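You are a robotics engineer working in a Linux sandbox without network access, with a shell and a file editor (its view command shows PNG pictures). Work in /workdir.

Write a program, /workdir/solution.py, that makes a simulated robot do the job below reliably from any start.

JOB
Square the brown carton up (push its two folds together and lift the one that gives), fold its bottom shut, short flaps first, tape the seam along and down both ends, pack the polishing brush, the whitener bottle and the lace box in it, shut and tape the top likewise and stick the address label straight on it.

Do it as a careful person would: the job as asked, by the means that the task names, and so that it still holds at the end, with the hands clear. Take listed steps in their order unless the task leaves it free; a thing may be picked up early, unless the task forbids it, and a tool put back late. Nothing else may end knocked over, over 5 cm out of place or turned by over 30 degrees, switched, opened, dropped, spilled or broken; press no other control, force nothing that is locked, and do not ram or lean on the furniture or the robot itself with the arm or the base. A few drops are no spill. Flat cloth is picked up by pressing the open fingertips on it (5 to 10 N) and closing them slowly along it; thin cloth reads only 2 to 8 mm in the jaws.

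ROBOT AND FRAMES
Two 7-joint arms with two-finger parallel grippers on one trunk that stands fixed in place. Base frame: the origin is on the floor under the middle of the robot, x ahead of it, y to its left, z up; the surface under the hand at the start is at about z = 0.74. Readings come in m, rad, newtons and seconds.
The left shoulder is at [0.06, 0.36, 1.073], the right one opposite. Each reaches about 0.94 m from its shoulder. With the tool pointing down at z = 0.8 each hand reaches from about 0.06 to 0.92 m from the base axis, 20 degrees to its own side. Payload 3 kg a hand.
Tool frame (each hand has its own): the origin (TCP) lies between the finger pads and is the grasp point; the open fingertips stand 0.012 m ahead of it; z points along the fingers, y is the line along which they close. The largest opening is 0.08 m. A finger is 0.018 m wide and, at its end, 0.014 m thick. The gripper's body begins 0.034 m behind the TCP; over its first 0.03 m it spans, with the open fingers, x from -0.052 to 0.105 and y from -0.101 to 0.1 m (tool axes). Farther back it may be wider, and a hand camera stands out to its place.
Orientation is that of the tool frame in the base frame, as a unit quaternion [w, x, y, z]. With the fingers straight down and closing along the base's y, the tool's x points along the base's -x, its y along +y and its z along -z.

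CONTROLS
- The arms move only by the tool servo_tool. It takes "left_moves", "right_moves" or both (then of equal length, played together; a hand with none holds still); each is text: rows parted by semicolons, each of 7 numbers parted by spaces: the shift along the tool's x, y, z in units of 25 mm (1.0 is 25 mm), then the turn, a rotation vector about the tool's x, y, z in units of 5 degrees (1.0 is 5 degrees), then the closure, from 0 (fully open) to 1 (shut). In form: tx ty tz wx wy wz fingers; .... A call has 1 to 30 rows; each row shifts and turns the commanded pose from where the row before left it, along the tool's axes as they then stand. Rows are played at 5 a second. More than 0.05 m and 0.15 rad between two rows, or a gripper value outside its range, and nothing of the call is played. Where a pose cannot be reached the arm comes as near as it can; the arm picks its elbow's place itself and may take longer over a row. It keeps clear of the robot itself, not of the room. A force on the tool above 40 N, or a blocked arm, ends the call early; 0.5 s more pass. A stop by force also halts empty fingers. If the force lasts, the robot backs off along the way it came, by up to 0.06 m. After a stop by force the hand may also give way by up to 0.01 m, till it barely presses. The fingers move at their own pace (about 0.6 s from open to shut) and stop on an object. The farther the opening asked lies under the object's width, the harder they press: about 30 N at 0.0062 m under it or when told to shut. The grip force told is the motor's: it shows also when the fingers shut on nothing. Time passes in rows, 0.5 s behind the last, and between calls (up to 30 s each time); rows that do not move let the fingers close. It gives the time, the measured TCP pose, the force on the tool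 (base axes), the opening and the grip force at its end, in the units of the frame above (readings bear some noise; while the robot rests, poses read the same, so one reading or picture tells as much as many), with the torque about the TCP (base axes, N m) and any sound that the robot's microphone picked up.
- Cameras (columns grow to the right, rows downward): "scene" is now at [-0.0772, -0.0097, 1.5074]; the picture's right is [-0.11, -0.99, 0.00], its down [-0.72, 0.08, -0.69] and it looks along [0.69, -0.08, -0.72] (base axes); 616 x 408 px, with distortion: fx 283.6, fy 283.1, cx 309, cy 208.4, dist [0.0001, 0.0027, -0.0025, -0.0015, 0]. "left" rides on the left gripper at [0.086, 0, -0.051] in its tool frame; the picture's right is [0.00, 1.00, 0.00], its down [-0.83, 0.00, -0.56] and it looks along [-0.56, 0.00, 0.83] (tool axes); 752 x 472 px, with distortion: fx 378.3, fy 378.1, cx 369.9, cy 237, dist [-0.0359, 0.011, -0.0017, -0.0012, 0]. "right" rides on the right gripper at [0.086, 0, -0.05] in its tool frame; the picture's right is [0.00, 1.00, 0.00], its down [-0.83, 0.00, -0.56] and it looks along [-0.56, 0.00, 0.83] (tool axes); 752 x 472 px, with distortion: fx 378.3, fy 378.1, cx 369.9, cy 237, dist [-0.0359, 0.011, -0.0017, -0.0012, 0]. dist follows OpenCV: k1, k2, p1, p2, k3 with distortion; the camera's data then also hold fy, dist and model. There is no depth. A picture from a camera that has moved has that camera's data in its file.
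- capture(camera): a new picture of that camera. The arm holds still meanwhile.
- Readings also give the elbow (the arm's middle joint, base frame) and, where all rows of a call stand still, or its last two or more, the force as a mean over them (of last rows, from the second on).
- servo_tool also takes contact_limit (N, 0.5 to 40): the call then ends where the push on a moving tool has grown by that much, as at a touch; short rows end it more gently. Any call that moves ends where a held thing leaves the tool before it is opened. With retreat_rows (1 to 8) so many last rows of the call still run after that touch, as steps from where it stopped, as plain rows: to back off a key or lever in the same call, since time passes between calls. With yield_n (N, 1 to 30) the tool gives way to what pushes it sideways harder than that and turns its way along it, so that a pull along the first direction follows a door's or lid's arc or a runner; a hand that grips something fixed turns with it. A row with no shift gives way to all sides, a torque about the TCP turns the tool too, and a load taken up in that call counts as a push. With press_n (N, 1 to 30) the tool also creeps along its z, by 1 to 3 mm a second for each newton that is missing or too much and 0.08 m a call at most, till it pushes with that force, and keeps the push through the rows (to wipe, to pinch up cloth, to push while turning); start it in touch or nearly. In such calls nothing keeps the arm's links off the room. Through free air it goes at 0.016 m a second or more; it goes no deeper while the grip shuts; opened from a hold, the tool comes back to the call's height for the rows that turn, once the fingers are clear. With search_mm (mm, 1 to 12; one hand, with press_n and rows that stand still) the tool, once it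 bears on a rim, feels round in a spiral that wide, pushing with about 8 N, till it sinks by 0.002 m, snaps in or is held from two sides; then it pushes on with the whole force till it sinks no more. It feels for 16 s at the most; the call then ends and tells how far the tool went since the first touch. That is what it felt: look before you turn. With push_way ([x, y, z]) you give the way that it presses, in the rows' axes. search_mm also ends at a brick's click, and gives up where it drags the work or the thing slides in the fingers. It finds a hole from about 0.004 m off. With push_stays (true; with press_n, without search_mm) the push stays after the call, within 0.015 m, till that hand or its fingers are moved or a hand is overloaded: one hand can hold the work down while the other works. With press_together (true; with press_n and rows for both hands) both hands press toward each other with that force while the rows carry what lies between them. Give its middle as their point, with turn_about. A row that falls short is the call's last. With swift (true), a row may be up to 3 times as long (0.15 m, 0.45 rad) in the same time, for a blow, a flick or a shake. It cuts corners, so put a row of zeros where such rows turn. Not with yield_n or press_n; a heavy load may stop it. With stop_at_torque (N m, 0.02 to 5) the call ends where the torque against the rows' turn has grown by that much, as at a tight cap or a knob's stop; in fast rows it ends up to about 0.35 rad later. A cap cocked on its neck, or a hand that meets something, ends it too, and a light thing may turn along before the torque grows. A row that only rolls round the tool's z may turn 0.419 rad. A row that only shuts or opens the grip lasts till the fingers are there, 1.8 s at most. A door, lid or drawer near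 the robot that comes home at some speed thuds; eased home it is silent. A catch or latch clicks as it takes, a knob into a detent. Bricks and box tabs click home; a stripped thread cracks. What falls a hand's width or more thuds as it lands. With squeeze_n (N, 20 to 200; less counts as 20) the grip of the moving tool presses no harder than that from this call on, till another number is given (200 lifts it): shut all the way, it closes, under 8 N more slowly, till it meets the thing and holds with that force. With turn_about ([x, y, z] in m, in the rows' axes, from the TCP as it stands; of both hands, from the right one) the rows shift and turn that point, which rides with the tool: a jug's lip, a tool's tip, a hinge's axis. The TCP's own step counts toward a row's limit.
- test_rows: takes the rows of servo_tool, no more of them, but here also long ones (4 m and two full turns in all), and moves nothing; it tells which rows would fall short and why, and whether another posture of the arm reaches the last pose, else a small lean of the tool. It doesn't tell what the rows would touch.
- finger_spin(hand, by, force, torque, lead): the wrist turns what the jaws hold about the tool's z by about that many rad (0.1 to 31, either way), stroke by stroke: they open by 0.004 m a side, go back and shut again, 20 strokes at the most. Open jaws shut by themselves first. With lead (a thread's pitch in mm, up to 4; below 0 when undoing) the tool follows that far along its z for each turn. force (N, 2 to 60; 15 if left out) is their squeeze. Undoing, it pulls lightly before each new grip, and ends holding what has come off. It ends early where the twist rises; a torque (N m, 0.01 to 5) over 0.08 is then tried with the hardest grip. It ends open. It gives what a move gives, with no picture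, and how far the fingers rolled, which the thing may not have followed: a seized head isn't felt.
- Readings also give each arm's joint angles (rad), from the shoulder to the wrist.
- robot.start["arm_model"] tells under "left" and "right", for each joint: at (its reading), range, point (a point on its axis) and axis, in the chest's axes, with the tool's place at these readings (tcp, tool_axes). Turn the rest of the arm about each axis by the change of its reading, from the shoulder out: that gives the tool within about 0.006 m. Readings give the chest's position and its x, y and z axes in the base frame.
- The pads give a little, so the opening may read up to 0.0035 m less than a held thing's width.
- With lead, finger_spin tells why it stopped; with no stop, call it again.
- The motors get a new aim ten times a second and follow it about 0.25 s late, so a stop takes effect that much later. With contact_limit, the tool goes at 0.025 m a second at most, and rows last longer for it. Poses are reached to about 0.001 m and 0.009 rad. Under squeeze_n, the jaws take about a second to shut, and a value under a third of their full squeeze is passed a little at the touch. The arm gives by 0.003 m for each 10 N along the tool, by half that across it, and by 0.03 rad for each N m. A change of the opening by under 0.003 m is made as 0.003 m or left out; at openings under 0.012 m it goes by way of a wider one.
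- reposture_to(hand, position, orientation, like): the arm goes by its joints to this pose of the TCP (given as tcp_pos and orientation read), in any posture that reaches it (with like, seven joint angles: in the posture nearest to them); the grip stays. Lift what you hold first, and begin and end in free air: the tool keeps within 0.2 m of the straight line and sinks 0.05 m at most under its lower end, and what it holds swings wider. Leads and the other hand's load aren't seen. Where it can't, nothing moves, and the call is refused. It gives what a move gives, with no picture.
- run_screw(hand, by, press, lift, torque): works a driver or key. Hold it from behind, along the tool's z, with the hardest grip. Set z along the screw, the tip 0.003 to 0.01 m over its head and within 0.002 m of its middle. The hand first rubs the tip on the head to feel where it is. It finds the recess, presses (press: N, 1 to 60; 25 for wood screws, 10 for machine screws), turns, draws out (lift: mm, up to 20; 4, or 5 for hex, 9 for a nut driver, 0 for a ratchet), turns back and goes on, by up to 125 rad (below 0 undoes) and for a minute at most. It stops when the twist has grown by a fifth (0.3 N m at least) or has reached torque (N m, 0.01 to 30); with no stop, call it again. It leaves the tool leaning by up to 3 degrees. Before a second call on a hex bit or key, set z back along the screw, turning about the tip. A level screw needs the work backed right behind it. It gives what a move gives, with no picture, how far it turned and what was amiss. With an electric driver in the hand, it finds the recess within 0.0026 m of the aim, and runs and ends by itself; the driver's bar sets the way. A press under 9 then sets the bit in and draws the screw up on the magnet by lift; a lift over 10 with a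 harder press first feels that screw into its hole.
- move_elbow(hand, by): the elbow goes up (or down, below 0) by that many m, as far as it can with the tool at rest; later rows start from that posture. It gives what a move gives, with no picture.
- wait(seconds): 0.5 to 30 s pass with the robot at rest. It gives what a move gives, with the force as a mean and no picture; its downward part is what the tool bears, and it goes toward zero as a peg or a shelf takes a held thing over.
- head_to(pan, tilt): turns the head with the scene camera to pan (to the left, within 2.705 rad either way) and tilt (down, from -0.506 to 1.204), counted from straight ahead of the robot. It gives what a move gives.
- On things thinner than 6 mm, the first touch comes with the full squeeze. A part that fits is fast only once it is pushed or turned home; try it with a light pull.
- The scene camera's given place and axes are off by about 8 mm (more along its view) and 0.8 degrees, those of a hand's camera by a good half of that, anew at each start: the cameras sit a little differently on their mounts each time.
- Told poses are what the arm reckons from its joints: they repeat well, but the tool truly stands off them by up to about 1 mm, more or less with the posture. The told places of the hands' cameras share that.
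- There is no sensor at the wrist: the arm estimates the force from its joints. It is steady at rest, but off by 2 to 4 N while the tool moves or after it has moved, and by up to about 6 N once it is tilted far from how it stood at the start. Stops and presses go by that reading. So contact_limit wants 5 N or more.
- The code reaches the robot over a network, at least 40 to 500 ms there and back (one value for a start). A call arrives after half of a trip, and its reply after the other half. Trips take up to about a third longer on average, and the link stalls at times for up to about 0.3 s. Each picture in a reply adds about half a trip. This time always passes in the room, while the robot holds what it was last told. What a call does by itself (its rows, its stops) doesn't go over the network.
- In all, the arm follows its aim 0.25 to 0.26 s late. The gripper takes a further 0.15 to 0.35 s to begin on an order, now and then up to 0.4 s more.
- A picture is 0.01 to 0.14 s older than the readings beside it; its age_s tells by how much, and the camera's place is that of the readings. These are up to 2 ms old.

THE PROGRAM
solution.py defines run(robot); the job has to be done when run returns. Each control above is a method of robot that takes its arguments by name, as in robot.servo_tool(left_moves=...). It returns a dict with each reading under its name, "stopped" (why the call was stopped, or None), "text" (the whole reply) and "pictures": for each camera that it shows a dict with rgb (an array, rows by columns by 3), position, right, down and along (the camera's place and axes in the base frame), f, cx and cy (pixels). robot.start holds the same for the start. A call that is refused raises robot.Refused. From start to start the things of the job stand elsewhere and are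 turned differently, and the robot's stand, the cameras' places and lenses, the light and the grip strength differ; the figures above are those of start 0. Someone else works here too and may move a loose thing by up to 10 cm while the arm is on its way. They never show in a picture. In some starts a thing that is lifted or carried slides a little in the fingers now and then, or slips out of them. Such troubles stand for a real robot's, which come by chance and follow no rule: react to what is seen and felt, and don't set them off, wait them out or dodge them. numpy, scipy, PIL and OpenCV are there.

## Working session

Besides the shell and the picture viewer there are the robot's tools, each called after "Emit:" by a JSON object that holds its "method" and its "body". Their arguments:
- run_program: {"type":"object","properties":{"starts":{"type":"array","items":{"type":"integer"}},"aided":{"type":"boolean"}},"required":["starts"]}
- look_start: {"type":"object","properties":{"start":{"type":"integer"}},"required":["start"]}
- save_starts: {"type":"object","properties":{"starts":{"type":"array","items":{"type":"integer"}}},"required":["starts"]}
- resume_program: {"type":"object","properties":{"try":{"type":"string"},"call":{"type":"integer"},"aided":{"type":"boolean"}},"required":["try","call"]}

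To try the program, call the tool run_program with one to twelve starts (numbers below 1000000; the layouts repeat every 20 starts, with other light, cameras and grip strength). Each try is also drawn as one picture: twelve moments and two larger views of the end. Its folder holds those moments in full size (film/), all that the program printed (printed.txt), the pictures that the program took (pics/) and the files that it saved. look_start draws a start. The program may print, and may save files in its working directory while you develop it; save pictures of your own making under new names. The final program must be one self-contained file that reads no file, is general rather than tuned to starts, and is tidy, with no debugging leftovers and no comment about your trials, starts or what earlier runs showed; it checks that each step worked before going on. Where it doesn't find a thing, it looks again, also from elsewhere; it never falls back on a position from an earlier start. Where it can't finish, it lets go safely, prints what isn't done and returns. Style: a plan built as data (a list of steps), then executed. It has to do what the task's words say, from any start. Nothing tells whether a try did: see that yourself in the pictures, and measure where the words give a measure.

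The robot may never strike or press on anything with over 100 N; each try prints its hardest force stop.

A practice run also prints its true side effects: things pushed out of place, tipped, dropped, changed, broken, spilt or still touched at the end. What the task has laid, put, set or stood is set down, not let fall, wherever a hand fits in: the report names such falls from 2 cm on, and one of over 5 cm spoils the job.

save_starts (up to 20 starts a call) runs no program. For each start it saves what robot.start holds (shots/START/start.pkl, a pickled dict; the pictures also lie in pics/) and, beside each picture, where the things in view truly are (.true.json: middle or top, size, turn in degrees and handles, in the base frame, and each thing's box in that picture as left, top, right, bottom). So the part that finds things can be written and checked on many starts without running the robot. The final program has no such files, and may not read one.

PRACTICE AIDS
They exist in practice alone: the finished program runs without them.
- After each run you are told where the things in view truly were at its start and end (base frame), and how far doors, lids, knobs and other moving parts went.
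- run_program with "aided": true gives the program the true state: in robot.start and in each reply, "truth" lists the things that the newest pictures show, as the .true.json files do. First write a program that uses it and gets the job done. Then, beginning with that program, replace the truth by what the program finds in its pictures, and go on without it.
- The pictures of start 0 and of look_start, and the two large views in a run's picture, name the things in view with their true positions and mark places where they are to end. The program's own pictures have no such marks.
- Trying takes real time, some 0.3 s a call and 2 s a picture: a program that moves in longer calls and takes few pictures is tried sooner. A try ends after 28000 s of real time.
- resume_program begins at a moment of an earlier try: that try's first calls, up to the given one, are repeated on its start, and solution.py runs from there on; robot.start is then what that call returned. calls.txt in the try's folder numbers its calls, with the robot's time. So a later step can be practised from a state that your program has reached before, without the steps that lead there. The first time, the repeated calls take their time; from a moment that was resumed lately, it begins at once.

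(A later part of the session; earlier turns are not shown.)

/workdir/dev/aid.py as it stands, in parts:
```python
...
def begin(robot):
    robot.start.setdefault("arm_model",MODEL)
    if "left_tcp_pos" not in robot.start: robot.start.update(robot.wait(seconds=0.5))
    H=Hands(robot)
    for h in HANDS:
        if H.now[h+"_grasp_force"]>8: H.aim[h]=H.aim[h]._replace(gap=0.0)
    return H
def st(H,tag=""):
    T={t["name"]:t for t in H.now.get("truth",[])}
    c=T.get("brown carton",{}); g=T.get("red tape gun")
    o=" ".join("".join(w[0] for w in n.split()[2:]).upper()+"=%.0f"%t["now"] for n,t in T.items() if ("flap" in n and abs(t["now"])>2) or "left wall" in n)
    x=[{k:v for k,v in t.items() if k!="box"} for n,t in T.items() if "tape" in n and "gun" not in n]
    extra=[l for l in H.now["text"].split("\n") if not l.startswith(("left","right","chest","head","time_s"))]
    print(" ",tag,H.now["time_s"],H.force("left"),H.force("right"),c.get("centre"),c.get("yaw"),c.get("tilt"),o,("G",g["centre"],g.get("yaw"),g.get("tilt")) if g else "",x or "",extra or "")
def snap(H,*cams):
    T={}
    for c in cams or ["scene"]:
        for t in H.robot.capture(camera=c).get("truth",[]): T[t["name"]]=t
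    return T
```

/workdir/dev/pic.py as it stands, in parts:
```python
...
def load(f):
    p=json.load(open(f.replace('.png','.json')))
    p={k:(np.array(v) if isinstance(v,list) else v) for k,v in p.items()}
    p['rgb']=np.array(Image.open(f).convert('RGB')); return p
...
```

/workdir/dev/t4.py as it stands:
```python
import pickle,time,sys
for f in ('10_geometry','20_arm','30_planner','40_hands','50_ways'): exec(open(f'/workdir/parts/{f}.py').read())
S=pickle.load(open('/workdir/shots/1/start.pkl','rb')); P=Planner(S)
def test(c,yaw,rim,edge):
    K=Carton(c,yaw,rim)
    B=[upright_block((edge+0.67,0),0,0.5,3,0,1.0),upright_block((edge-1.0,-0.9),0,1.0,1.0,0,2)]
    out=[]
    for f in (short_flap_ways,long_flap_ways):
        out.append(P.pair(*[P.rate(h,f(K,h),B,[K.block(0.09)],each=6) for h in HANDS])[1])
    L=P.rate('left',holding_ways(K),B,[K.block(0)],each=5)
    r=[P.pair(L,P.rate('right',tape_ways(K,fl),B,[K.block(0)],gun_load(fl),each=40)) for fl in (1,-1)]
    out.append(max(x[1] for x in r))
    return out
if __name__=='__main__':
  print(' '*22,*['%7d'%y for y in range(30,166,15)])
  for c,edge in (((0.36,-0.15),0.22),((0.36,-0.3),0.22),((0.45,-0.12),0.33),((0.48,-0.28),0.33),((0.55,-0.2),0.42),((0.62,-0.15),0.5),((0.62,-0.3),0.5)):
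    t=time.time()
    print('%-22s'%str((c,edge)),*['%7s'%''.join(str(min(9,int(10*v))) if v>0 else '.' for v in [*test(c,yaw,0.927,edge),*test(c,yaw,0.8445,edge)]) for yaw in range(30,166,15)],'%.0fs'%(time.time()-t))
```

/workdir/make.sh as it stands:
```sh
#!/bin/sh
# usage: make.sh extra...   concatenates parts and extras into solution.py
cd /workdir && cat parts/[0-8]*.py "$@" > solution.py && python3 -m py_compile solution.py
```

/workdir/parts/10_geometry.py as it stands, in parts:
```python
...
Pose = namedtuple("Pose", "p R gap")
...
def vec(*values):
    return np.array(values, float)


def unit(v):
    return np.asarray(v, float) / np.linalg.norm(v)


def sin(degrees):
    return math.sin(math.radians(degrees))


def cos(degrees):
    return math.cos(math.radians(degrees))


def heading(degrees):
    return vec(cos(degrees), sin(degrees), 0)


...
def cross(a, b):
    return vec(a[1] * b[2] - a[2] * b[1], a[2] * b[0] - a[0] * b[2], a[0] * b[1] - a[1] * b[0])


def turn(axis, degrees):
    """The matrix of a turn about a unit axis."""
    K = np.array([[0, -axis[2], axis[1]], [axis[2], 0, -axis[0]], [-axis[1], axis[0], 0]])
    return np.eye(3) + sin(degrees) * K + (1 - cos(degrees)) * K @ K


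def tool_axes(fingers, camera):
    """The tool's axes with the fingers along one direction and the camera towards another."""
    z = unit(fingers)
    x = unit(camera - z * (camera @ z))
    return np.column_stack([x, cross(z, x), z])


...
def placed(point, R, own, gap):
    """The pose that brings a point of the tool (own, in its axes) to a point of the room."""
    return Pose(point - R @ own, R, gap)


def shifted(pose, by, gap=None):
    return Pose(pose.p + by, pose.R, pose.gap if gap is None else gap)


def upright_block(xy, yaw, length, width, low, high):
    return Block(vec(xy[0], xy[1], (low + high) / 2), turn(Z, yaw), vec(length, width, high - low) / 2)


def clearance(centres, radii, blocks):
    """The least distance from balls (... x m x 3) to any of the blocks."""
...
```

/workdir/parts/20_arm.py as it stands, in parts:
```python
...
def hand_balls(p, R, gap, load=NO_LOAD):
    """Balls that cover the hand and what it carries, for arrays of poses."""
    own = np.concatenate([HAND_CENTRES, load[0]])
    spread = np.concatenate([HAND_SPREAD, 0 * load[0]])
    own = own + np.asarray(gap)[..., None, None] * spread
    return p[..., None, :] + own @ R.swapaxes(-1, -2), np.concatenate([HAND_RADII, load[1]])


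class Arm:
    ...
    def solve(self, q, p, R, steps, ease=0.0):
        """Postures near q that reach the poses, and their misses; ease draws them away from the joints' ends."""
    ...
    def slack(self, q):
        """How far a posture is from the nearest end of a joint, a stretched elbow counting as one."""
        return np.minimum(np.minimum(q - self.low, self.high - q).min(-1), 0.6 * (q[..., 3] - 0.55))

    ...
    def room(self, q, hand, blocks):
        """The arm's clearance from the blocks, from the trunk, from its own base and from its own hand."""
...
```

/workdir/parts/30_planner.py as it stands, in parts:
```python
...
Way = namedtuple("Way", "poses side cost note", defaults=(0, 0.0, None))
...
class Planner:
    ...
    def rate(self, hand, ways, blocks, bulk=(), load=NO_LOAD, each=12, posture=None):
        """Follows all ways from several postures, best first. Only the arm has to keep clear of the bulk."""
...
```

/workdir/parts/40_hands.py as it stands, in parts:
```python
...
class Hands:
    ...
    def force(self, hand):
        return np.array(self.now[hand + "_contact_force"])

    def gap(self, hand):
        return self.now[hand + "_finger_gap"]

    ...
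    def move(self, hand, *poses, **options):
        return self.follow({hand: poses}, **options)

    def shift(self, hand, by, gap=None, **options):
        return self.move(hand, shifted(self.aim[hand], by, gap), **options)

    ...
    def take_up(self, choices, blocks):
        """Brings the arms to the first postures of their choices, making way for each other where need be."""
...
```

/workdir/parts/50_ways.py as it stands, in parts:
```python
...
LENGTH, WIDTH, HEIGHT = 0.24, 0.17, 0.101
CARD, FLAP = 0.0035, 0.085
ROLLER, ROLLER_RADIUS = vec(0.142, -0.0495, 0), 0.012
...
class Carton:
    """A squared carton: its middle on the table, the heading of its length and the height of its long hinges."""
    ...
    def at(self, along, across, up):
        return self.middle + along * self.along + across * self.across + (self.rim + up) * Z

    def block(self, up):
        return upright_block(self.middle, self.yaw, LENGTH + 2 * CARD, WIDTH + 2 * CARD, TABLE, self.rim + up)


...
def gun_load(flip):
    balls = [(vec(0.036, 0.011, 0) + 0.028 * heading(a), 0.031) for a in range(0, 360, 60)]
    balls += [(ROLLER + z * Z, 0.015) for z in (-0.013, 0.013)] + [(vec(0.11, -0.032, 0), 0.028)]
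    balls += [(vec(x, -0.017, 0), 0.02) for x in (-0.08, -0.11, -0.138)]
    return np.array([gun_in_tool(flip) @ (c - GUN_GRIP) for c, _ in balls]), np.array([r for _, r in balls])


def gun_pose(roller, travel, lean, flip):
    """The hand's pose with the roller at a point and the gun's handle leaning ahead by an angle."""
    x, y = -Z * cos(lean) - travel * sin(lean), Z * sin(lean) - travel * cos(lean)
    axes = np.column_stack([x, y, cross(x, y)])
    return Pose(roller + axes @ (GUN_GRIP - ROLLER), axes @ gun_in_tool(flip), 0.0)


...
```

Emit:
{"method": "resume_program", "body": {"try": "024_start1", "call": 90, "aided": true}}

```text
start 1: the program ran to its end; ended at 207 s after 8 calls; force stops 0; side effects: wj carton back bottom is still touched; wj carton front bottom is still touched; wj gun is still touched; picture: runs/025_start1/film.png
truly, at the start (base frame, m): brown carton middle [0.48, -0.065, 0.742], turned -90.0 degrees; polishing brush middle [0.415, 0.125, 0.759], turned 0.0 degrees; brown carton inside top [0.435, -0.065, 0.828], turned -90.0 degrees; whitener bottle middle [0.387, 0.207, 0.775], turned 10.0 degrees; lace box middle [0.353, 0.321, 0.755], turned 67.0 degrees; address label middle [0.59, 0.18, 0.815], turned -90.0 degrees; brown carton back top flap middle [0.574, -0.235, 0.752], turned to 0.0 degrees (shut 90.0, open 0.0); steel rod middle [0.505, 0.452, 0.762], turned 0.0 degrees; brown carton back wall middle [0.48, -0.235, 0.752], turned to 178.0 degrees (shut 90.0, open 0.0); steel rod middle [0.505, 0.486, 0.762], turned 0.0 degrees; label feeder middle [0.616, 0.18, 0.777], turned -90.0 degrees; steel rod middle [0.505, 0.52, 0.762], turned 0.0 degrees; brown carton back bottom flap middle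 [0.386, -0.235, 0.752], turned to 0.0 degrees (shut 90.0, open 0.0); brown carton front top flap middle [0.574, -0.065, 0.742], turned to 0.0 degrees (shut 90.0, open 0.0); steel rod middle [0.505, 0.554, 0.762], turned 0.0 degrees; brown carton left top flap middle [0.57, -0.03, 0.749], turned to 0.0 degrees (shut 90.0, open 0.0)
truly, at the end (base frame, m): brown carton middle [0.407, -0.179, 0.876], turned -45.0 degrees; polishing brush middle [0.415, 0.125, 0.759], turned 0.0 degrees; brown carton inside top [0.468, -0.117, 0.921], turned -45.0 degrees; whitener bottle middle [0.387, 0.207, 0.775], turned 10.0 degrees; lace box middle [0.353, 0.321, 0.755], turned 67.0 degrees; address label middle [0.59, 0.18, 0.815], turned -90.0 degrees; brown carton left bottom flap middle [0.413, -0.065, 0.917], turned to 98.1 degrees (shut 90.0, open 0.0); red tape gun middle [0.551, -0.3, 1.242], turned 137.0 degrees; brown carton front bottom flap middle [0.437, -0.148, 0.928], turned to 89.1 degrees (shut 90.0, open 0.0); brown carton left wall middle [0.383, -0.033, 0.876], turned to 87.7 degrees (shut 90.0, open 0.0); brown carton back bottom flap middle [0.503, -0.09, 0.928], turned to 89.0 degrees (shut 90.0, open 0.0); brown carton back wall middle [0.533, -0.059, 0.876], turned to 92.3 degrees (shut 90.0, open 0.0); brown carton right bottom flap middle [0.528, -0.173, 0.917], turned to 98.7 degrees (shut 90.0, open 0.0); brown carton left top flap middle [0.383, -0.033, 0.787], turned to -1.3 degrees (shut 90.0, open 0.0); brown carton front top flap middle [0.407, -0.178, 0.783], turned to 0.6 degrees (shut 90.0, open 0.0); brown carton right wall middle [0.557, -0.204, 0.876], turned to 87.7 degrees (shut 90.0, open 0.0)
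truly, parts that move: brown carton back top flap turns from 90 (shut) to 0 (open) degrees: 0 at the start, 0 to 0 on the way, 0 at the end; brown carton back wall turns from 90 (shut) to 0 (open) degrees: 178 at the start, 92.3 to 178 on the way, 92.3 at the end; brown carton back bottom flap turns from 90 (shut) to 0 (open) degrees: 0 at the start, 0 to 89.2 on the way, 89 at the end; brown carton front top flap turns from 90 (shut) to 0 (open) degrees: 0 at the start, 0 to 0.6 on the way, 0.6 at the end; brown carton left top flap turns from 90 (shut) to 0 (open) degrees: 0 at the start, -1.3 to 0 on the way, -1.3 at the end; brown carton left bottom flap turns from 90 (shut) to 0 (open) degrees: 98.2 at the start, 98.1 to 98.2 on the way, 98.1 at the end; brown carton front bottom flap turns from 90 (shut) to 0 (open) degrees: 88.8 at the start, 88.7 to 89.3 on the way, 89.1 at the end; brown carton left wall turns from 90 (shut) to 0 (open) degrees: 87.7 at the start, 87.7 to 87.7 on the way, 87.7 at the end
  z0.020 196.7 [-0.8  0.4  7.5] [-0.9  0.2 -5.6] [0.407, -0.179, 0.876] -45.0 90 LBF=98 FBF=89 LW=88 BBF=89 RBF=99 ('G', [0.551, -0.2, 1.083], 136.0, 90)  
  z0.040 199.1 [-0.8  0.4  7.5] [-0.5 -0.1 -5.6] [0.407, -0.179, 0.876] -45.0 90 LBF=98 FBF=89 LW=88 BBF=89 RBF=99 ('G', [0.55, -0.2, 1.103], 136.0, 90)  
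  z0.080 202.1 [-0.7  0.4  7.6] [ 0.6 -0.4 -6.2] [0.407, -0.179, 0.876] -45.0 90 LBF=98 FBF=89 LW=88 BBF=89 RBF=99 ('G', [0.55, -0.2, 1.142], 136.0, 90)  ['heard: snap']
time_s: 205.3
left_tcp_pos: [0.4181, -0.0679, 0.9438]
left_orientation: [0.163, 0.373, 0.911, -0.066]
left_contact_force: [-0.8, 1.0, 7.9]
left_torque: [0.03, 0.06, -0.04]
left_finger_gap: 0.0563
left_grasp_force: 0.2
left_joint angles: [0.223, 0.147, 0.618, 2.41, -0.379, 0.276, 0.391]
left_elbow: [0.159, 0.2881, 1.3759]
right_tcp_pos: [0.5441, -0.2945, 1.2918]
right_orientation: [-0.326, 0.674, 0.213, 0.627]
right_contact_force: [-0.4, 0.0, -4.9]
right_torque: [0.08, -0.04, -0.08]
right_finger_gap: 0.022
right_grasp_force: 41.1
right_joint angles: [0.04, -0.59, -0.096, 2.499, 1.824, 0.859, 1.29]
right_elbow: [-0.0471, -0.372, 1.3811]
right joints allow a turn about the tool's z of: [0.698, -4.887]
chest position: [0.0, -0.0001, 1.0729]
chest axes: [[1.0, -0.0001, 0.0001], [0.0001, 1.0, 0.0], [-0.0001, 0.0, 1.0]]
head pan, tilt: [-0.201, 0.901]
[{'name': 'red tape gun', 'centre': [0.551, -0.3, 1.242], 'size': [0.307, 0.125, 0.058], 'yaw': 137.0, 'tilt': 90, 'foot_top_z': [1.08, 1.404], 'handles': [[0.551, -0.299, 1.337]]}]
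124
```

```bash
cd /workdir && python3 - <<'EOF'
from PIL import Image
import glob
fs=sorted(glob.glob(sorted(glob.glob('/workdir/runs/*'))[-1]+'/pics/*.png'))[-4:]
W=Image.new('RGB',(1440,1000))
for k,f in enumerate(fs):
    im=Image.open(f)
    if 'scene' in f: im=im.crop((260,100,404,200)).resize((720,500),Image.LANCZOS)
    else: im=im.rotate(180).crop((232,0,520,200)).resize((720,500),Image.LANCZOS)
    W.paste(im,(720*(k%2),500*(k//2)))
W.save('/workdir/my/m.png')
EOF
```

```text
(no output)
```

View /workdir/my/m.png

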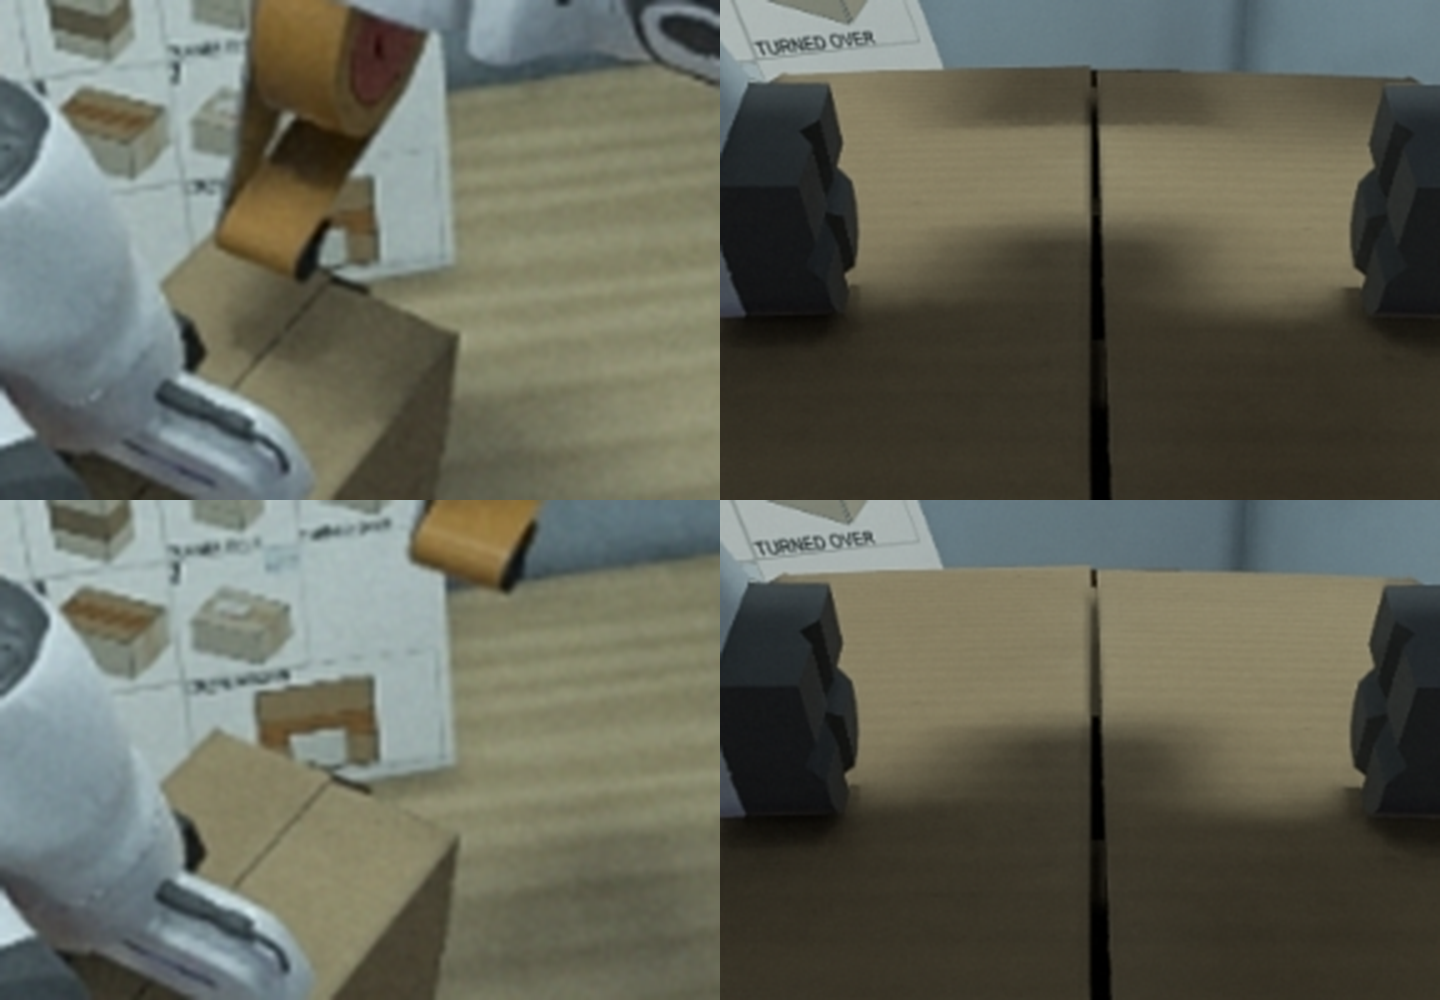

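```bash
cd /workdir && python3 - <<'EOF'
import re
s=open('dev/aid.py').read()
s=s[:s.index('def st(')]+'''def st(H,tag="",full=False):
    T={t["name"]:t for t in H.now.get("truth",[])}
    c=T.get("brown carton",{}); g=T.get("red tape gun")
    o=" ".join("".join(w[0] for w in n.split()[2:]).upper()+"=%.0f"%t["now"] for n,t in T.items() if ("flap" in n and abs(t["now"])>2) or "left wall" in n)
    x=[{k:v for k,v in t.items() if k!="box"} for n,t in T.items() if "tape" in n and "gun" not in n]
    extra=[l for l in H.now["text"].split("\\n") if not l.startswith(("left","right","chest","head","time_s"))]
    print(" ",tag,H.now["time_s"],H.force("left"),H.force("right"),*((c.get("centre"),c.get("yaw"),c.get("tilt"),o,("G",g["centre"],g.get("yaw"),g.get("tilt")) if g else "") if full else ()),x or "",extra or "")
'''+s[s.index('def snap('):]
open('dev/aid.py','w').write(s)
EOF
cat > dev/exp.py <<'EOF'

def run(robot):
    H=begin(robot); P=H.planner
    K=Carton((0.470,-0.1195),135,0.927)
    H.aim["left"]=shifted(H.aim["left"],-0.003*Z,0.056)
    H.load["right"]=gun_load(1)
    B=[upright_block((0.33+0.67,0),0,0.5,3,0,1.0),upright_block((0.33-1.0,-0.9),0,1.0,1.0,0,2)]
    end,r=LENGTH/2+CARD,ROLLER_RADIUS
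    G=lambda a,z,l: gun_pose(K.at(a,0,CARD+z),K.along,l,1)
    for ang in (0,30,60,90):
        H.move("right",G(-end-(r-0.004)*cos(ang),(r-0.005)*sin(ang),-5),step=0.005,hold=2); st(H,"ang%d"%ang)
    for a in (-0.1,-0.07,-0.04,-0.02):
        H.move("right",G(a,r-0.005,-10),step=0.006,hold=2); st(H,"a%.3f"%a)
    snap(H,"scene")
    for l in (-20,-30,-35,-40,-45):
        H.move("right",G(-0.02,r-0.003,l),hold=2); st(H,"lean%d"%l)
    for z in (0.02,0.04,0.06,0.08):
        H.move("right",G(-0.02,z,-45),step=0.006,hold=2); st(H,"z%.3f"%z)
    H.shift("right",vec(0,-0.1,0.1))
    T=snap(H,"scene","left"); print([t for n,t in T.items() if "tape" in n])
    ways=[]
    for s in (1,-1):
      for el in (0,15,30):
        look=turn(Z,s*30)@K.along*cos(el+20)-Z*sin(el+20)
        for roll in range(0,360,45):
            R=turn(look,roll)@tool_axes(look,Z)@turn(Y,34)@turn(Z,0)
            R=R@turn(vec(0.83,0,0.56)/np.hypot(.83,.56),30)
            ways.append(Way([placed(K.at(-0.12,0,-0.02)-0.33*look,R,vec(0.086,0,-0.05),0)]))
    C=P.rate("right",ways,B,[K.block(0)],gun_load(1),each=10)
    C=[c for c in C if clearance(*hand_balls(c.way.poses[0].p,c.way.poses[0].R,0,gun_load(1)),[K.block(0),upright_block((0.6,0),0,2,3,0,0.8)])>0.02]
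    H.take_up({"right":C[0]},B+[K.block(0.0)])
    snap(H,"right")
EOF
./make.sh dev/aid.py dev/exp.py
```

```text
(no output)
```

Emit:
{"method": "resume_program", "body": {"try": "024_start1", "call": 81, "aided": true}}

```text
start 1: the program ran to its end; ended at 222 s after 24 calls; force stops 0; side effects: wj carton back bottom is still touched; wj carton front bottom is still touched; wj gun is still touched; picture: runs/026_start1/film.png
truly, at the start (base frame, m): brown carton middle [0.48, -0.065, 0.742], turned -90.0 degrees; polishing brush middle [0.415, 0.125, 0.759], turned 0.0 degrees; brown carton inside top [0.435, -0.065, 0.828], turned -90.0 degrees; whitener bottle middle [0.387, 0.207, 0.775], turned 10.0 degrees; lace box middle [0.353, 0.321, 0.755], turned 67.0 degrees; address label middle [0.59, 0.18, 0.815], turned -90.0 degrees; brown carton back top flap middle [0.574, -0.235, 0.752], turned to 0.0 degrees (shut 90.0, open 0.0); steel rod middle [0.505, 0.452, 0.762], turned 0.0 degrees; brown carton back wall middle [0.48, -0.235, 0.752], turned to 178.0 degrees (shut 90.0, open 0.0); steel rod middle [0.505, 0.486, 0.762], turned 0.0 degrees; label feeder middle [0.616, 0.18, 0.777], turned -90.0 degrees; steel rod middle [0.505, 0.52, 0.762], turned 0.0 degrees; brown carton back bottom flap middle [0.386, -0.235, 0.752], turned to 0.0 degrees (shut 90.0, open 0.0); brown carton front top flap middle [0.574, -0.065, 0.742], turned to 0.0 degrees (shut 90.0, open 0.0); steel rod middle [0.505, 0.554, 0.762], turned 0.0 degrees; brown carton left top flap middle [0.57, -0.03, 0.749], turned to 0.0 degrees (shut 90.0, open 0.0)
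truly, at the end (base frame, m): brown carton middle [0.407, -0.178, 0.876], turned -45.0 degrees; polishing brush middle [0.415, 0.125, 0.759], turned 0.0 degrees; brown carton inside top [0.468, -0.117, 0.921], turned -45.0 degrees; whitener bottle middle [0.387, 0.207, 0.775], turned 10.0 degrees; lace box middle [0.353, 0.321, 0.755], turned 67.0 degrees; address label middle [0.59, 0.18, 0.815], turned -90.0 degrees; brown carton left bottom flap middle [0.413, -0.065, 0.919], turned to 96.2 degrees (shut 90.0, open 0.0); red tape gun middle [0.672, -0.297, 1.094], turned 53.0 degrees; brown carton left wall middle [0.383, -0.033, 0.876], turned to 87.7 degrees (shut 90.0, open 0.0); brown carton front bottom flap middle [0.437, -0.148, 0.927], turned to 90.4 degrees (shut 90.0, open 0.0); brown carton back bottom flap middle [0.503, -0.09, 0.927], turned to 90.3 degrees (shut 90.0, open 0.0); brown carton back wall middle [0.533, -0.059, 0.876], turned to 92.2 degrees (shut 90.0, open 0.0); brown carton right bottom flap middle [0.528, -0.173, 0.917], turned to 98.7 degrees (shut 90.0, open 0.0); brown carton left top flap middle [0.383, -0.033, 0.787], turned to -1.3 degrees (shut 90.0, open 0.0); brown carton front top flap middle [0.407, -0.178, 0.783], turned to 0.5 degrees (shut 90.0, open 0.0); brown carton right wall middle [0.557, -0.204, 0.876], turned to 87.8 degrees (shut 90.0, open 0.0)
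truly, parts that move: brown carton back top flap turns from 90 (shut) to 0 (open) degrees: 0 at the start, 0 to 0 on the way, 0 at the end; brown carton back wall turns from 90 (shut) to 0 (open) degrees: 178 at the start, 92.2 to 178 on the way, 92.2 at the end; brown carton back bottom flap turns from 90 (shut) to 0 (open) degrees: 0 at the start, 0 to 90.5 on the way, 90.3 at the end; brown carton front top flap turns from 90 (shut) to 0 (open) degrees: 0 at the start, 0 to 0.5 on the way, 0.5 at the end; brown carton left top flap turns from 90 (shut) to 0 (open) degrees: 0 at the start, -1.3 to 0 on the way, -1.3 at the end; brown carton left bottom flap turns from 90 (shut) to 0 (open) degrees: 98.2 at the start, 96.2 to 98.2 on the way, 96.2 at the end; brown carton front bottom flap turns from 90 (shut) to 0 (open) degrees: 88.8 at the start, 88.7 to 90.4 on the way, 90.4 at the end; brown carton left wall turns from 90 (shut) to 0 (open) degrees: 87.7 at the start, 87.7 to 87.8 on the way, 87.7 at the end
  ang0 179.9 [-0.7  1.   7.8] [ 2.1 -3.8 -3.6]  ['heard: rip']
  ang30 181.5 [-0.6  1.   7.7] [ 2.9 -3.2 -4.9]  
  ang60 183.1 [-0.7  1.2  7.7] [ 2.  -3.2 -2.3]  
  ang90 184.7 [-0.3  0.4  6. ] [ 0.2 -2.   1.1]  
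  a-0.100 186.4 [-0.3 -0.3  4.9] [-0.1 -2.1  1.2]  
  a-0.070 188.8 [-0.6 -0.2  5. ] [ 0.7 -2.8 -3.8]  ['heard: rip']
  a-0.040 191.2 [-0.5 -0.2  5. ] [ 1.1 -0.9 -3.4]  
  a-0.020 193.3 [-0.5 -0.2  5. ] [-0.5 -1.5 -3.9]  
  lean-20 195.8 [-1.1 -0.3  5.1] [ 0.2  0.9 -3.8]  
  lean-30 197.8 [-0.5 -0.2  5. ] [ 0.4 -0.1 -4.7]  
  lean-35 199.3 [-0.1 -0.8  4.4] [ 0.3 -0.2 -4.8]  
  lean-40 200.9 [-0.3 -0.5  5. ] [-1.1  0.9 -4.7]  
  lean-45 202.5 [ 0.1 -0.3  4.7] [-0.8  1.2  8.4]  
  z0.020 204.3 [-0.6 -0.1  5.1] [ 0.2 -0.3 -5. ]  
  z0.040 206.4 [-0.7 -0.1  5.1] [-0.4 -0.2 -5.4]  
  z0.060 208.7 [-0.7  0.   5. ] [-0.7 -0.6 -6.2]  
  z0.080 210.9 [-0.6 -0.1  4.9] [ 0.  -1.1 -5.4]  ['heard: snap']
[{'name': 'red tape gun', 'centre': [0.581, -0.33, 1.174], 'size': [0.307, 0.125, 0.058], 'yaw': 136.0, 'tilt': 90, 'foot_top_z': [1.022, 1.326], 'handles': [[0.62, -0.368, 1.252]]}]
```

```bash
cd /workdir && python3 - <<'EOF'
from PIL import Image
import glob
fs=sorted(glob.glob(sorted(glob.glob('/workdir/runs/*'))[-1]+'/pics/*.png'))[-4:]
W=Image.new('RGB',(1440,1000))
for k,f in enumerate(fs):
    im=Image.open(f)
    if 'scene' in f: im=im.crop((260,100,404,200)).resize((720,500),Image.LANCZOS)
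    elif 'left' in f: im=im.rotate(180).crop((232,0,520,200)).resize((720,500),Image.LANCZOS)
    W.paste(im,(720*(k%2),500*(k//2)))
W.save('/workdir/my/m.png')
EOF
```

```text
(no output)
```

View /workdir/my/m.png

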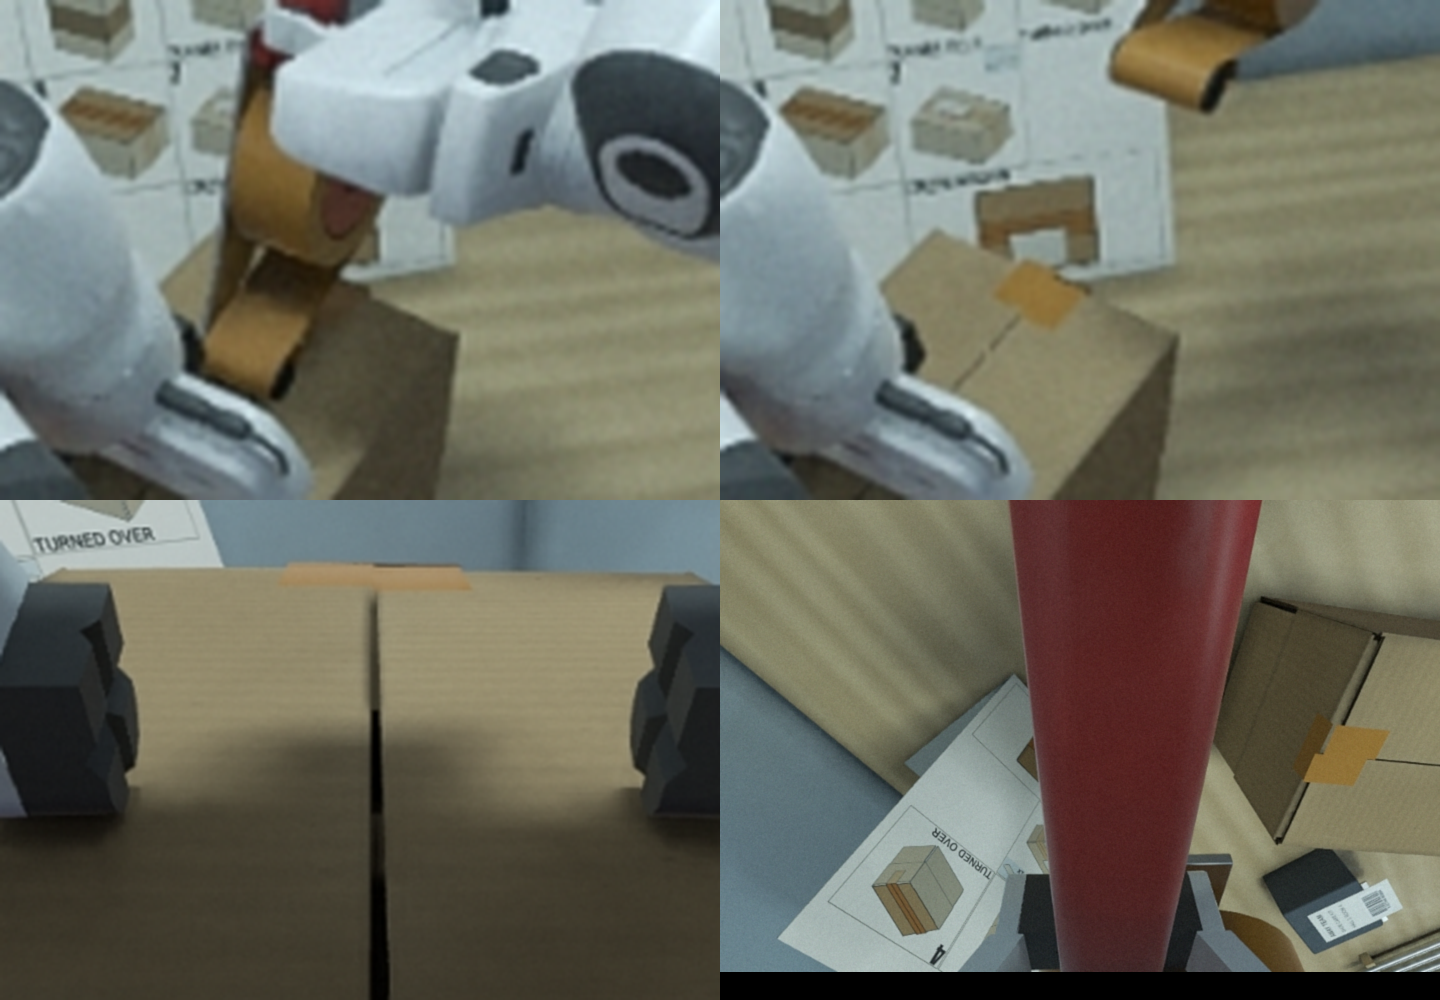

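```bash
cd /workdir
cat > dev/t6.py <<'EOF'
exec(open('/workdir/dev/t4.py').read().split("if __name__")[0])
def gun_in_tool(flip,tilt):
    return np.diag([flip*-1.0,flip,-1.0])@turn(Y,-tilt).T
def load(flip,tilt,grip):
    balls = [(vec(0.036, 0.011, 0) + 0.028 * heading(a), 0.031) for a in range(0, 360, 60)]
    balls += [(vec(x, -0.017, 0), 0.02) for x in (-0.138,)]
    return np.array([gun_in_tool(flip,tilt) @ (c - grip) for c, _ in balls]), np.array([r for _, r in balls])
def gp(roller,travel,lean,flip,tilt,grip):
    x, y = -Z * cos(lean) - travel * sin(lean), Z * sin(lean) - travel * cos(lean)
    axes = np.column_stack([x, y, cross(x, y)])
    return Pose(roller + axes @ (grip - ROLLER), axes @ gun_in_tool(flip,tilt).T, 0.0)
def ways(K,flip,tilt,grip):
    end, r = LENGTH / 2 + CARD, ROLLER_RADIUS
    line=[(-end-0.03,0.02,3),(-end-0.025,-0.055,3),(-end,r,3),(-0.06,r,5),(0,r,15),(0.06,r,30),(end,r,45),(end+r+0.02,-0.055,45),(end+0.05,0.03,35)]
    return [Way([gp(K.at(a,0,CARD+z),K.along,l,flip,tilt,grip) for a,z,l in line])]
if __name__=='__main__':
  print(gun_in_tool(-1,25).T[:,2])
  for flip,tilt,gx in ((1,0,-0.048),(-1,0,-0.048),(-1,25,-0.05),(-1,45,-0.125)):
    grip=vec(gx,-0.017,0)
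    print('flip',flip,'tilt',tilt,'   travel 0..345 step 15;  bottom | top')
    for edge in (0.22,0.35,0.5):
      B=[upright_block((edge+0.71,0),0,0.5,3,0,1.0),upright_block((edge-1.0,-0.9),0,1.0,1.0,0,2)]
      for c in ((edge+0.13,-0.1),(edge+0.13,-0.3),(edge+0.26,-0.1),(edge+0.26,-0.3)):
        o=[]
        for rim in (0.927,0.8445):
            W=[]
            s=''
            for yaw in range(0,360,15):
                K=Carton(c,yaw,rim)
                C=P.rate('right',ways(K,flip,tilt,grip),B,[K.block(0)],load(flip,tilt,grip),each=50)
                s+=str(min(9,int(10*C[0].merit))) if C else '.'
            o.append(s)
        print('  %.2f (%.2f,%.2f)'%(edge,*c),*o,sep='  ')
EOF
time python3 dev/t6.py
```

```text
[ 0.42261826  0.         -0.90630779]
flip 1 tilt 0    travel 0..345 step 15;  bottom | top
  0.22 (0.35,-0.10)  ................999.....  ..3..............89.....
  0.22 (0.35,-0.30)  ..............19999.....  .................89.....
  0.22 (0.48,-0.10)  ......3........992......  ......2.................
  0.22 (0.48,-0.30)  ...............993......  ........................
  0.35 (0.48,-0.10)  ..59..0.......9995......  ...9..1.......9..6......
  0.35 (0.48,-0.30)  .8...........199999.....  .............89..79.....
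  0.35 (0.61,-0.10)  ....99..................  ....89..................
  0.35 (0.61,-0.30)  ....9....2..............  ....9....3..............
  0.50 (0.63,-0.10)  ....25.....61...........  .....2.....931..........
  0.50 (0.63,-0.30)  ..634.......6...........  ..245......14...........
  0.50 (0.76,-0.10)  ........................  ........................
  0.50 (0.76,-0.30)  ....9....4..............  ....8....5..............
flip -1 tilt 0    travel 0..345 step 15;  bottom | top
  0.22 (0.35,-0.10)  ................999.....  .................79.....
  0.22 (0.35,-0.30)  ..............09996.....  .................69.....
  0.22 (0.48,-0.10)  ...............892......  ........................
  0.22 (0.48,-0.30)  ...............992......  ........................
  0.35 (0.48,-0.10)  ..............7996......  ..............4..6......
  0.35 (0.48,-0.30)  .............19998......  ..............9..7......
  0.35 (0.61,-0.10)  ........................  ........................
  0.35 (0.61,-0.30)  ........................  ........................
  0.50 (0.63,-0.10)  ............1...........  .............1..........
  0.50 (0.63,-0.30)  ............4...........  ............0...........
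  0.50 (0.76,-0.10)  ........................  ........................
  0.50 (0.76,-0.30)  .........2..............  ........................
flip -1 tilt 25    travel 0..345 step 15;  bottom | top
  0.22 (0.35,-0.10)  ................999991..  ................899.....
  0.22 (0.35,-0.30)  ..............0999991...  ...............9999.....
  0.22 (0.48,-0.10)  ....126997......9950....  ......2..4.......9......
  0.22 (0.48,-0.30)  .....4981.......9990....  .......2.........9......
  0.35 (0.48,-0.10)  .....06999.....99955....  .........90....9999.....
  0.35 (0.48,-0.30)  .......10....0599994....  .......2......39999.....
  0.35 (0.61,-0.10)  .....99.9...............  ........94..............
  0.35 (0.61,-0.30)  ....8999................  ....74995...............
  0.50 (0.63,-0.10)  ........9...............  .....32597...1..........
  0.50 (0.63,-0.30)  ........................  ............11..........
  0.50 (0.76,-0.10)  ......59................  ......799...............
  0.50 (0.76,-0.30)  .....047................  .....169................
flip -1 tilt 45    travel 0..345 step 15;  bottom | top
  0.22 (0.35,-0.10)  .......2........999997..  ................39999...
  0.22 (0.35,-0.30)  ..............1999995...  ...............799997...
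  0.22 (0.48,-0.10)  ......999......79658....  ......999......1999.....
  0.22 (0.48,-0.30)  ...459999......9999.....  .....3995......6999.....
  0.35 (0.48,-0.10)  ......999......79658....  ......399......17999....
  0.35 (0.48,-0.30)  ...4...4......9.999.....  ........5.....1.999.....
  0.35 (0.61,-0.10)  ......1999..............  ......6995..............
  0.35 (0.61,-0.30)  .....99997..............  .....99994..............
  0.50 (0.63,-0.10)  ........1...............  .......0................
  0.50 (0.63,-0.30)  .....3..................  .....4.......1..........
  0.50 (0.76,-0.10)  .......998..............  .......995..............
  0.50 (0.76,-0.30)  ......993...............  ......996...............
real	0m17.423s
user	0m17.335s
sys	0m0.163s
```

```bash
cd /workdir && cat > dev/t7.py <<'EOF'
exec(open('/workdir/dev/t6.py').read().split("\nif __name__")[0].replace('.split("if __name__")','.split("if __na"+"me__")'))
np.set_printoptions(precision=2,suppress=True,linewidth=200)
edge=0.5
B=[upright_block((edge+0.71,0),0,0.5,3,0,1.0),upright_block((edge-1.0,-0.9),0,1.0,1.0,0,2)]
K=Carton((0.63,-0.1),180,0.927); grip=vec(-0.05,-0.017,0)
w=ways(K,-1,25,grip)[0]
arm=P.arms['right']
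for pose in w.poses:
    n=300
    q=np.random.uniform(arm.low+0.2,arm.high-0.2,(n,7))
    q,miss=arm.solve(q,np.tile(pose.p,(n,1)),np.tile(pose.R,(n,1,1)),30,ease=0.15)
    ok=miss<0.003; q=q[ok]; s=arm.slack(q); i=np.argsort(-s)[:1]
    hb=hand_balls(np.tile(pose.p,(len(q),1)),np.tile(pose.R,(len(q),1,1)),np.zeros(len(q)),load(-1,25,grip))
    print(pose.p,pose.R[:,2],ok.sum(),s[i],q[i],arm.room(q,hb,B)[i],clearance(*hb,B)[i])
EOF
python3 dev/t7.py
```

```text
[ 0.81 -0.1   1.14] [ 0.02  0.91 -0.42] 168 [0.38] [[-0.55  1.14  1.34  1.19 -0.01  1.01 -1.38]] [0.07] [0.08]
[ 0.8  -0.1   1.07] [ 0.02  0.91 -0.42] 162 [0.46] [[-0.59  1.2   1.3   1.31  0.    0.91 -1.48]] [0.07] [0.07]
[ 0.78 -0.1   1.14] [ 0.02  0.91 -0.42] 168 [0.51] [[-0.67  1.11  1.39  1.4  -0.    0.91 -1.39]] [0.06] [0.1]
[ 0.71 -0.1   1.14] [ 0.04  0.91 -0.42] 146 [0.74] [[-0.89  0.95  1.45  1.78  0.19  0.74 -1.51]] [0.04] [0.17]
[ 0.61 -0.1   1.14] [ 0.11  0.91 -0.41] 163 [0.93] [[-1.56 -0.79  1.43  2.1   1.89  1.77 -2.26]] [0.03] [0.25]
[ 0.5  -0.1   1.13] [ 0.21  0.91 -0.37] 182 [0.54] [[ 0.1  -0.31  0.19  2.5   1.58  0.98 -2.65]] [-0.03] [0.34]
[ 0.39 -0.1   1.1 ] [ 0.3   0.91 -0.3 ] 189 [0.34] [[ 1.66 -1.1  -1.49  2.7  -2.01 -0.11 -0.14]] [0.] [0.28]
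[ 0.36 -0.1   1.03] [ 0.3   0.91 -0.3 ] 121 [0.3] [[ 1.69 -1.28 -1.64  2.74 -2.52  0.02  0.18]] [0.01] [0.25]
[ 0.37 -0.1   1.14] [ 0.24  0.91 -0.35] 188 [0.2] [[-1.62  0.8   1.88  2.61 -2.12 -0.37  0.4 ]] [-0.01] [0.28]
```

```bash
cd /workdir && cat >> dev/aid.py <<'EOF'
def look_at(H,hand,target,dirs,dist,B,bulk,off=0):
    ways=[]
    for look in dirs:
        look=unit(look)
        for roll in range(0,360,30):
            R=turn(look,roll)@tool_axes(look,vec(0.1,0.2,1))@turn(Y,34)@turn(vec(0.83,0,0.56)/np.hypot(.83,.56),off)
            ways.append(Way([placed(target-dist*look,R,vec(0.086,0,-0.05),H.aim[hand].gap)]))
    C=H.planner.rate(hand,ways,B+bulk+[upright_block((0.8,0),0,1.1,3,0,0.8)],[],H.load[hand],each=8)
    for c in C[:12]:
        try: H.take_up({hand:c},B+bulk); return snap(H,hand)
        except Trouble as e: print(e)
EOF
cat > dev/exp.py <<'EOF'

def run(robot):
    H=begin(robot); P=H.planner
    K=Carton((0.470,-0.1195),135,0.927)
    H.load["right"]=gun_load(1)
    H.aim["left"]=H.aim["left"]._replace(gap=0.056)
    H.shift("left",-0.005*Z,hold=2); st(H,"left")
    B=[upright_block((0.33+0.67,0),0,0.5,3,0,1.0),upright_block((0.33-1.0,-0.9),0,1.0,1.0,0,2)]
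    end,r=LENGTH/2+CARD,ROLLER_RADIUS
    def stroke(G,way,n,z0,z1):
        H.move("right",G(0.02,z0),hold=2); st(H,"free")
        H.move("right",G(0.0,z0),step=0.01)
        pw=(H.aim["right"].R.T@way).tolist()
        H.move("right",H.aim["right"],hold=10,press_n=n,push_way=pw); st(H,"press"); print("    in by",(H.pose("right").p-G(0,z0).p)@way,H.now["right_torque"])
        H.shift("right",(z1-z0)*Z,step=0.004,press_n=n,push_way=pw); st(H,"rolled"); print("    in by",(H.pose("right").p-G(0,z1).p)@way,H.gap("right"))
        H.move("right",G(0.09,z1)); st(H,"off")
    for across,lean in ((0.056,10),(0,20),(-0.056,30)):
        G=lambda d,z: gun_pose(K.at(-end-r-d,across,CARD+z),K.along,lean,1)
        H.move("right",G(0.07,-0.03))
        stroke(G,K.along,5,-0.065,-0.01)
    H.shift("right",vec(0,-0.05,0.15))
    look_at(H,"right",K.at(-0.12,0,-0.04),[turn(Z,s)@K.along-0.6*Z for s in (-30,0,30)],0.3,B,[K.block(0)],30)
    for along,lean in ((-0.09,45),(-0.035,35),(0.02,25)):
        G=lambda d,z: gun_pose(K.at(along,WIDTH/2+CARD+r+d,CARD+z),K.across,lean,1)
        C=P.rate("right",[Way([G(0.04,0.04),G(0,-0.015),G(0,-0.065),G(0.06,-0.03),G(0.04,0.04)])],B,[K.block(0)],gun_load(1),each=150)
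        print(len(C))
        H.take_up({"right":C[0]},B+[K.block(0.0)])
        stroke(lambda d,z:G(min(d,0.05),z),-K.across,5,-0.012,-0.065)
        H.move("right",G(0.04,0.08)); st(H,"up")
    H.shift("right",vec(0.05,-0.15,0.1))
    snap(H,"scene")
EOF
./make.sh dev/aid.py dev/exp.py; cat > dev/zoom.py <<'EOF'
import sys,glob
from PIL import Image
# zoom.py n[:l,t,r,b] ... pictures counted from the end of the newest run
fs=sorted(glob.glob(sorted(glob.glob('/workdir/runs/*'))[-1]+'/pics/*.png'))
ims=[]
for a in sys.argv[1:]:
    n,_,box=a.partition(':'); im=Image.open(fs[-int(n)]).convert('RGB')
    if 'scene' not in fs[-int(n)]: im=im.rotate(180)
    if box: im=im.crop(tuple(map(int,box.split(','))))
    s=min(720/im.width,480/im.height); ims.append(im.resize((int(im.width*s),int(im.height*s)),Image.LANCZOS))
W=Image.new('RGB',(720*min(2,len(ims)),480*((len(ims)+1)//2)))
for k,im in enumerate(ims): W.paste(im,(720*(k%2),480*(k//2)))
W.save('/workdir/my/m.png')
EOF
```

```text
(no output)
```

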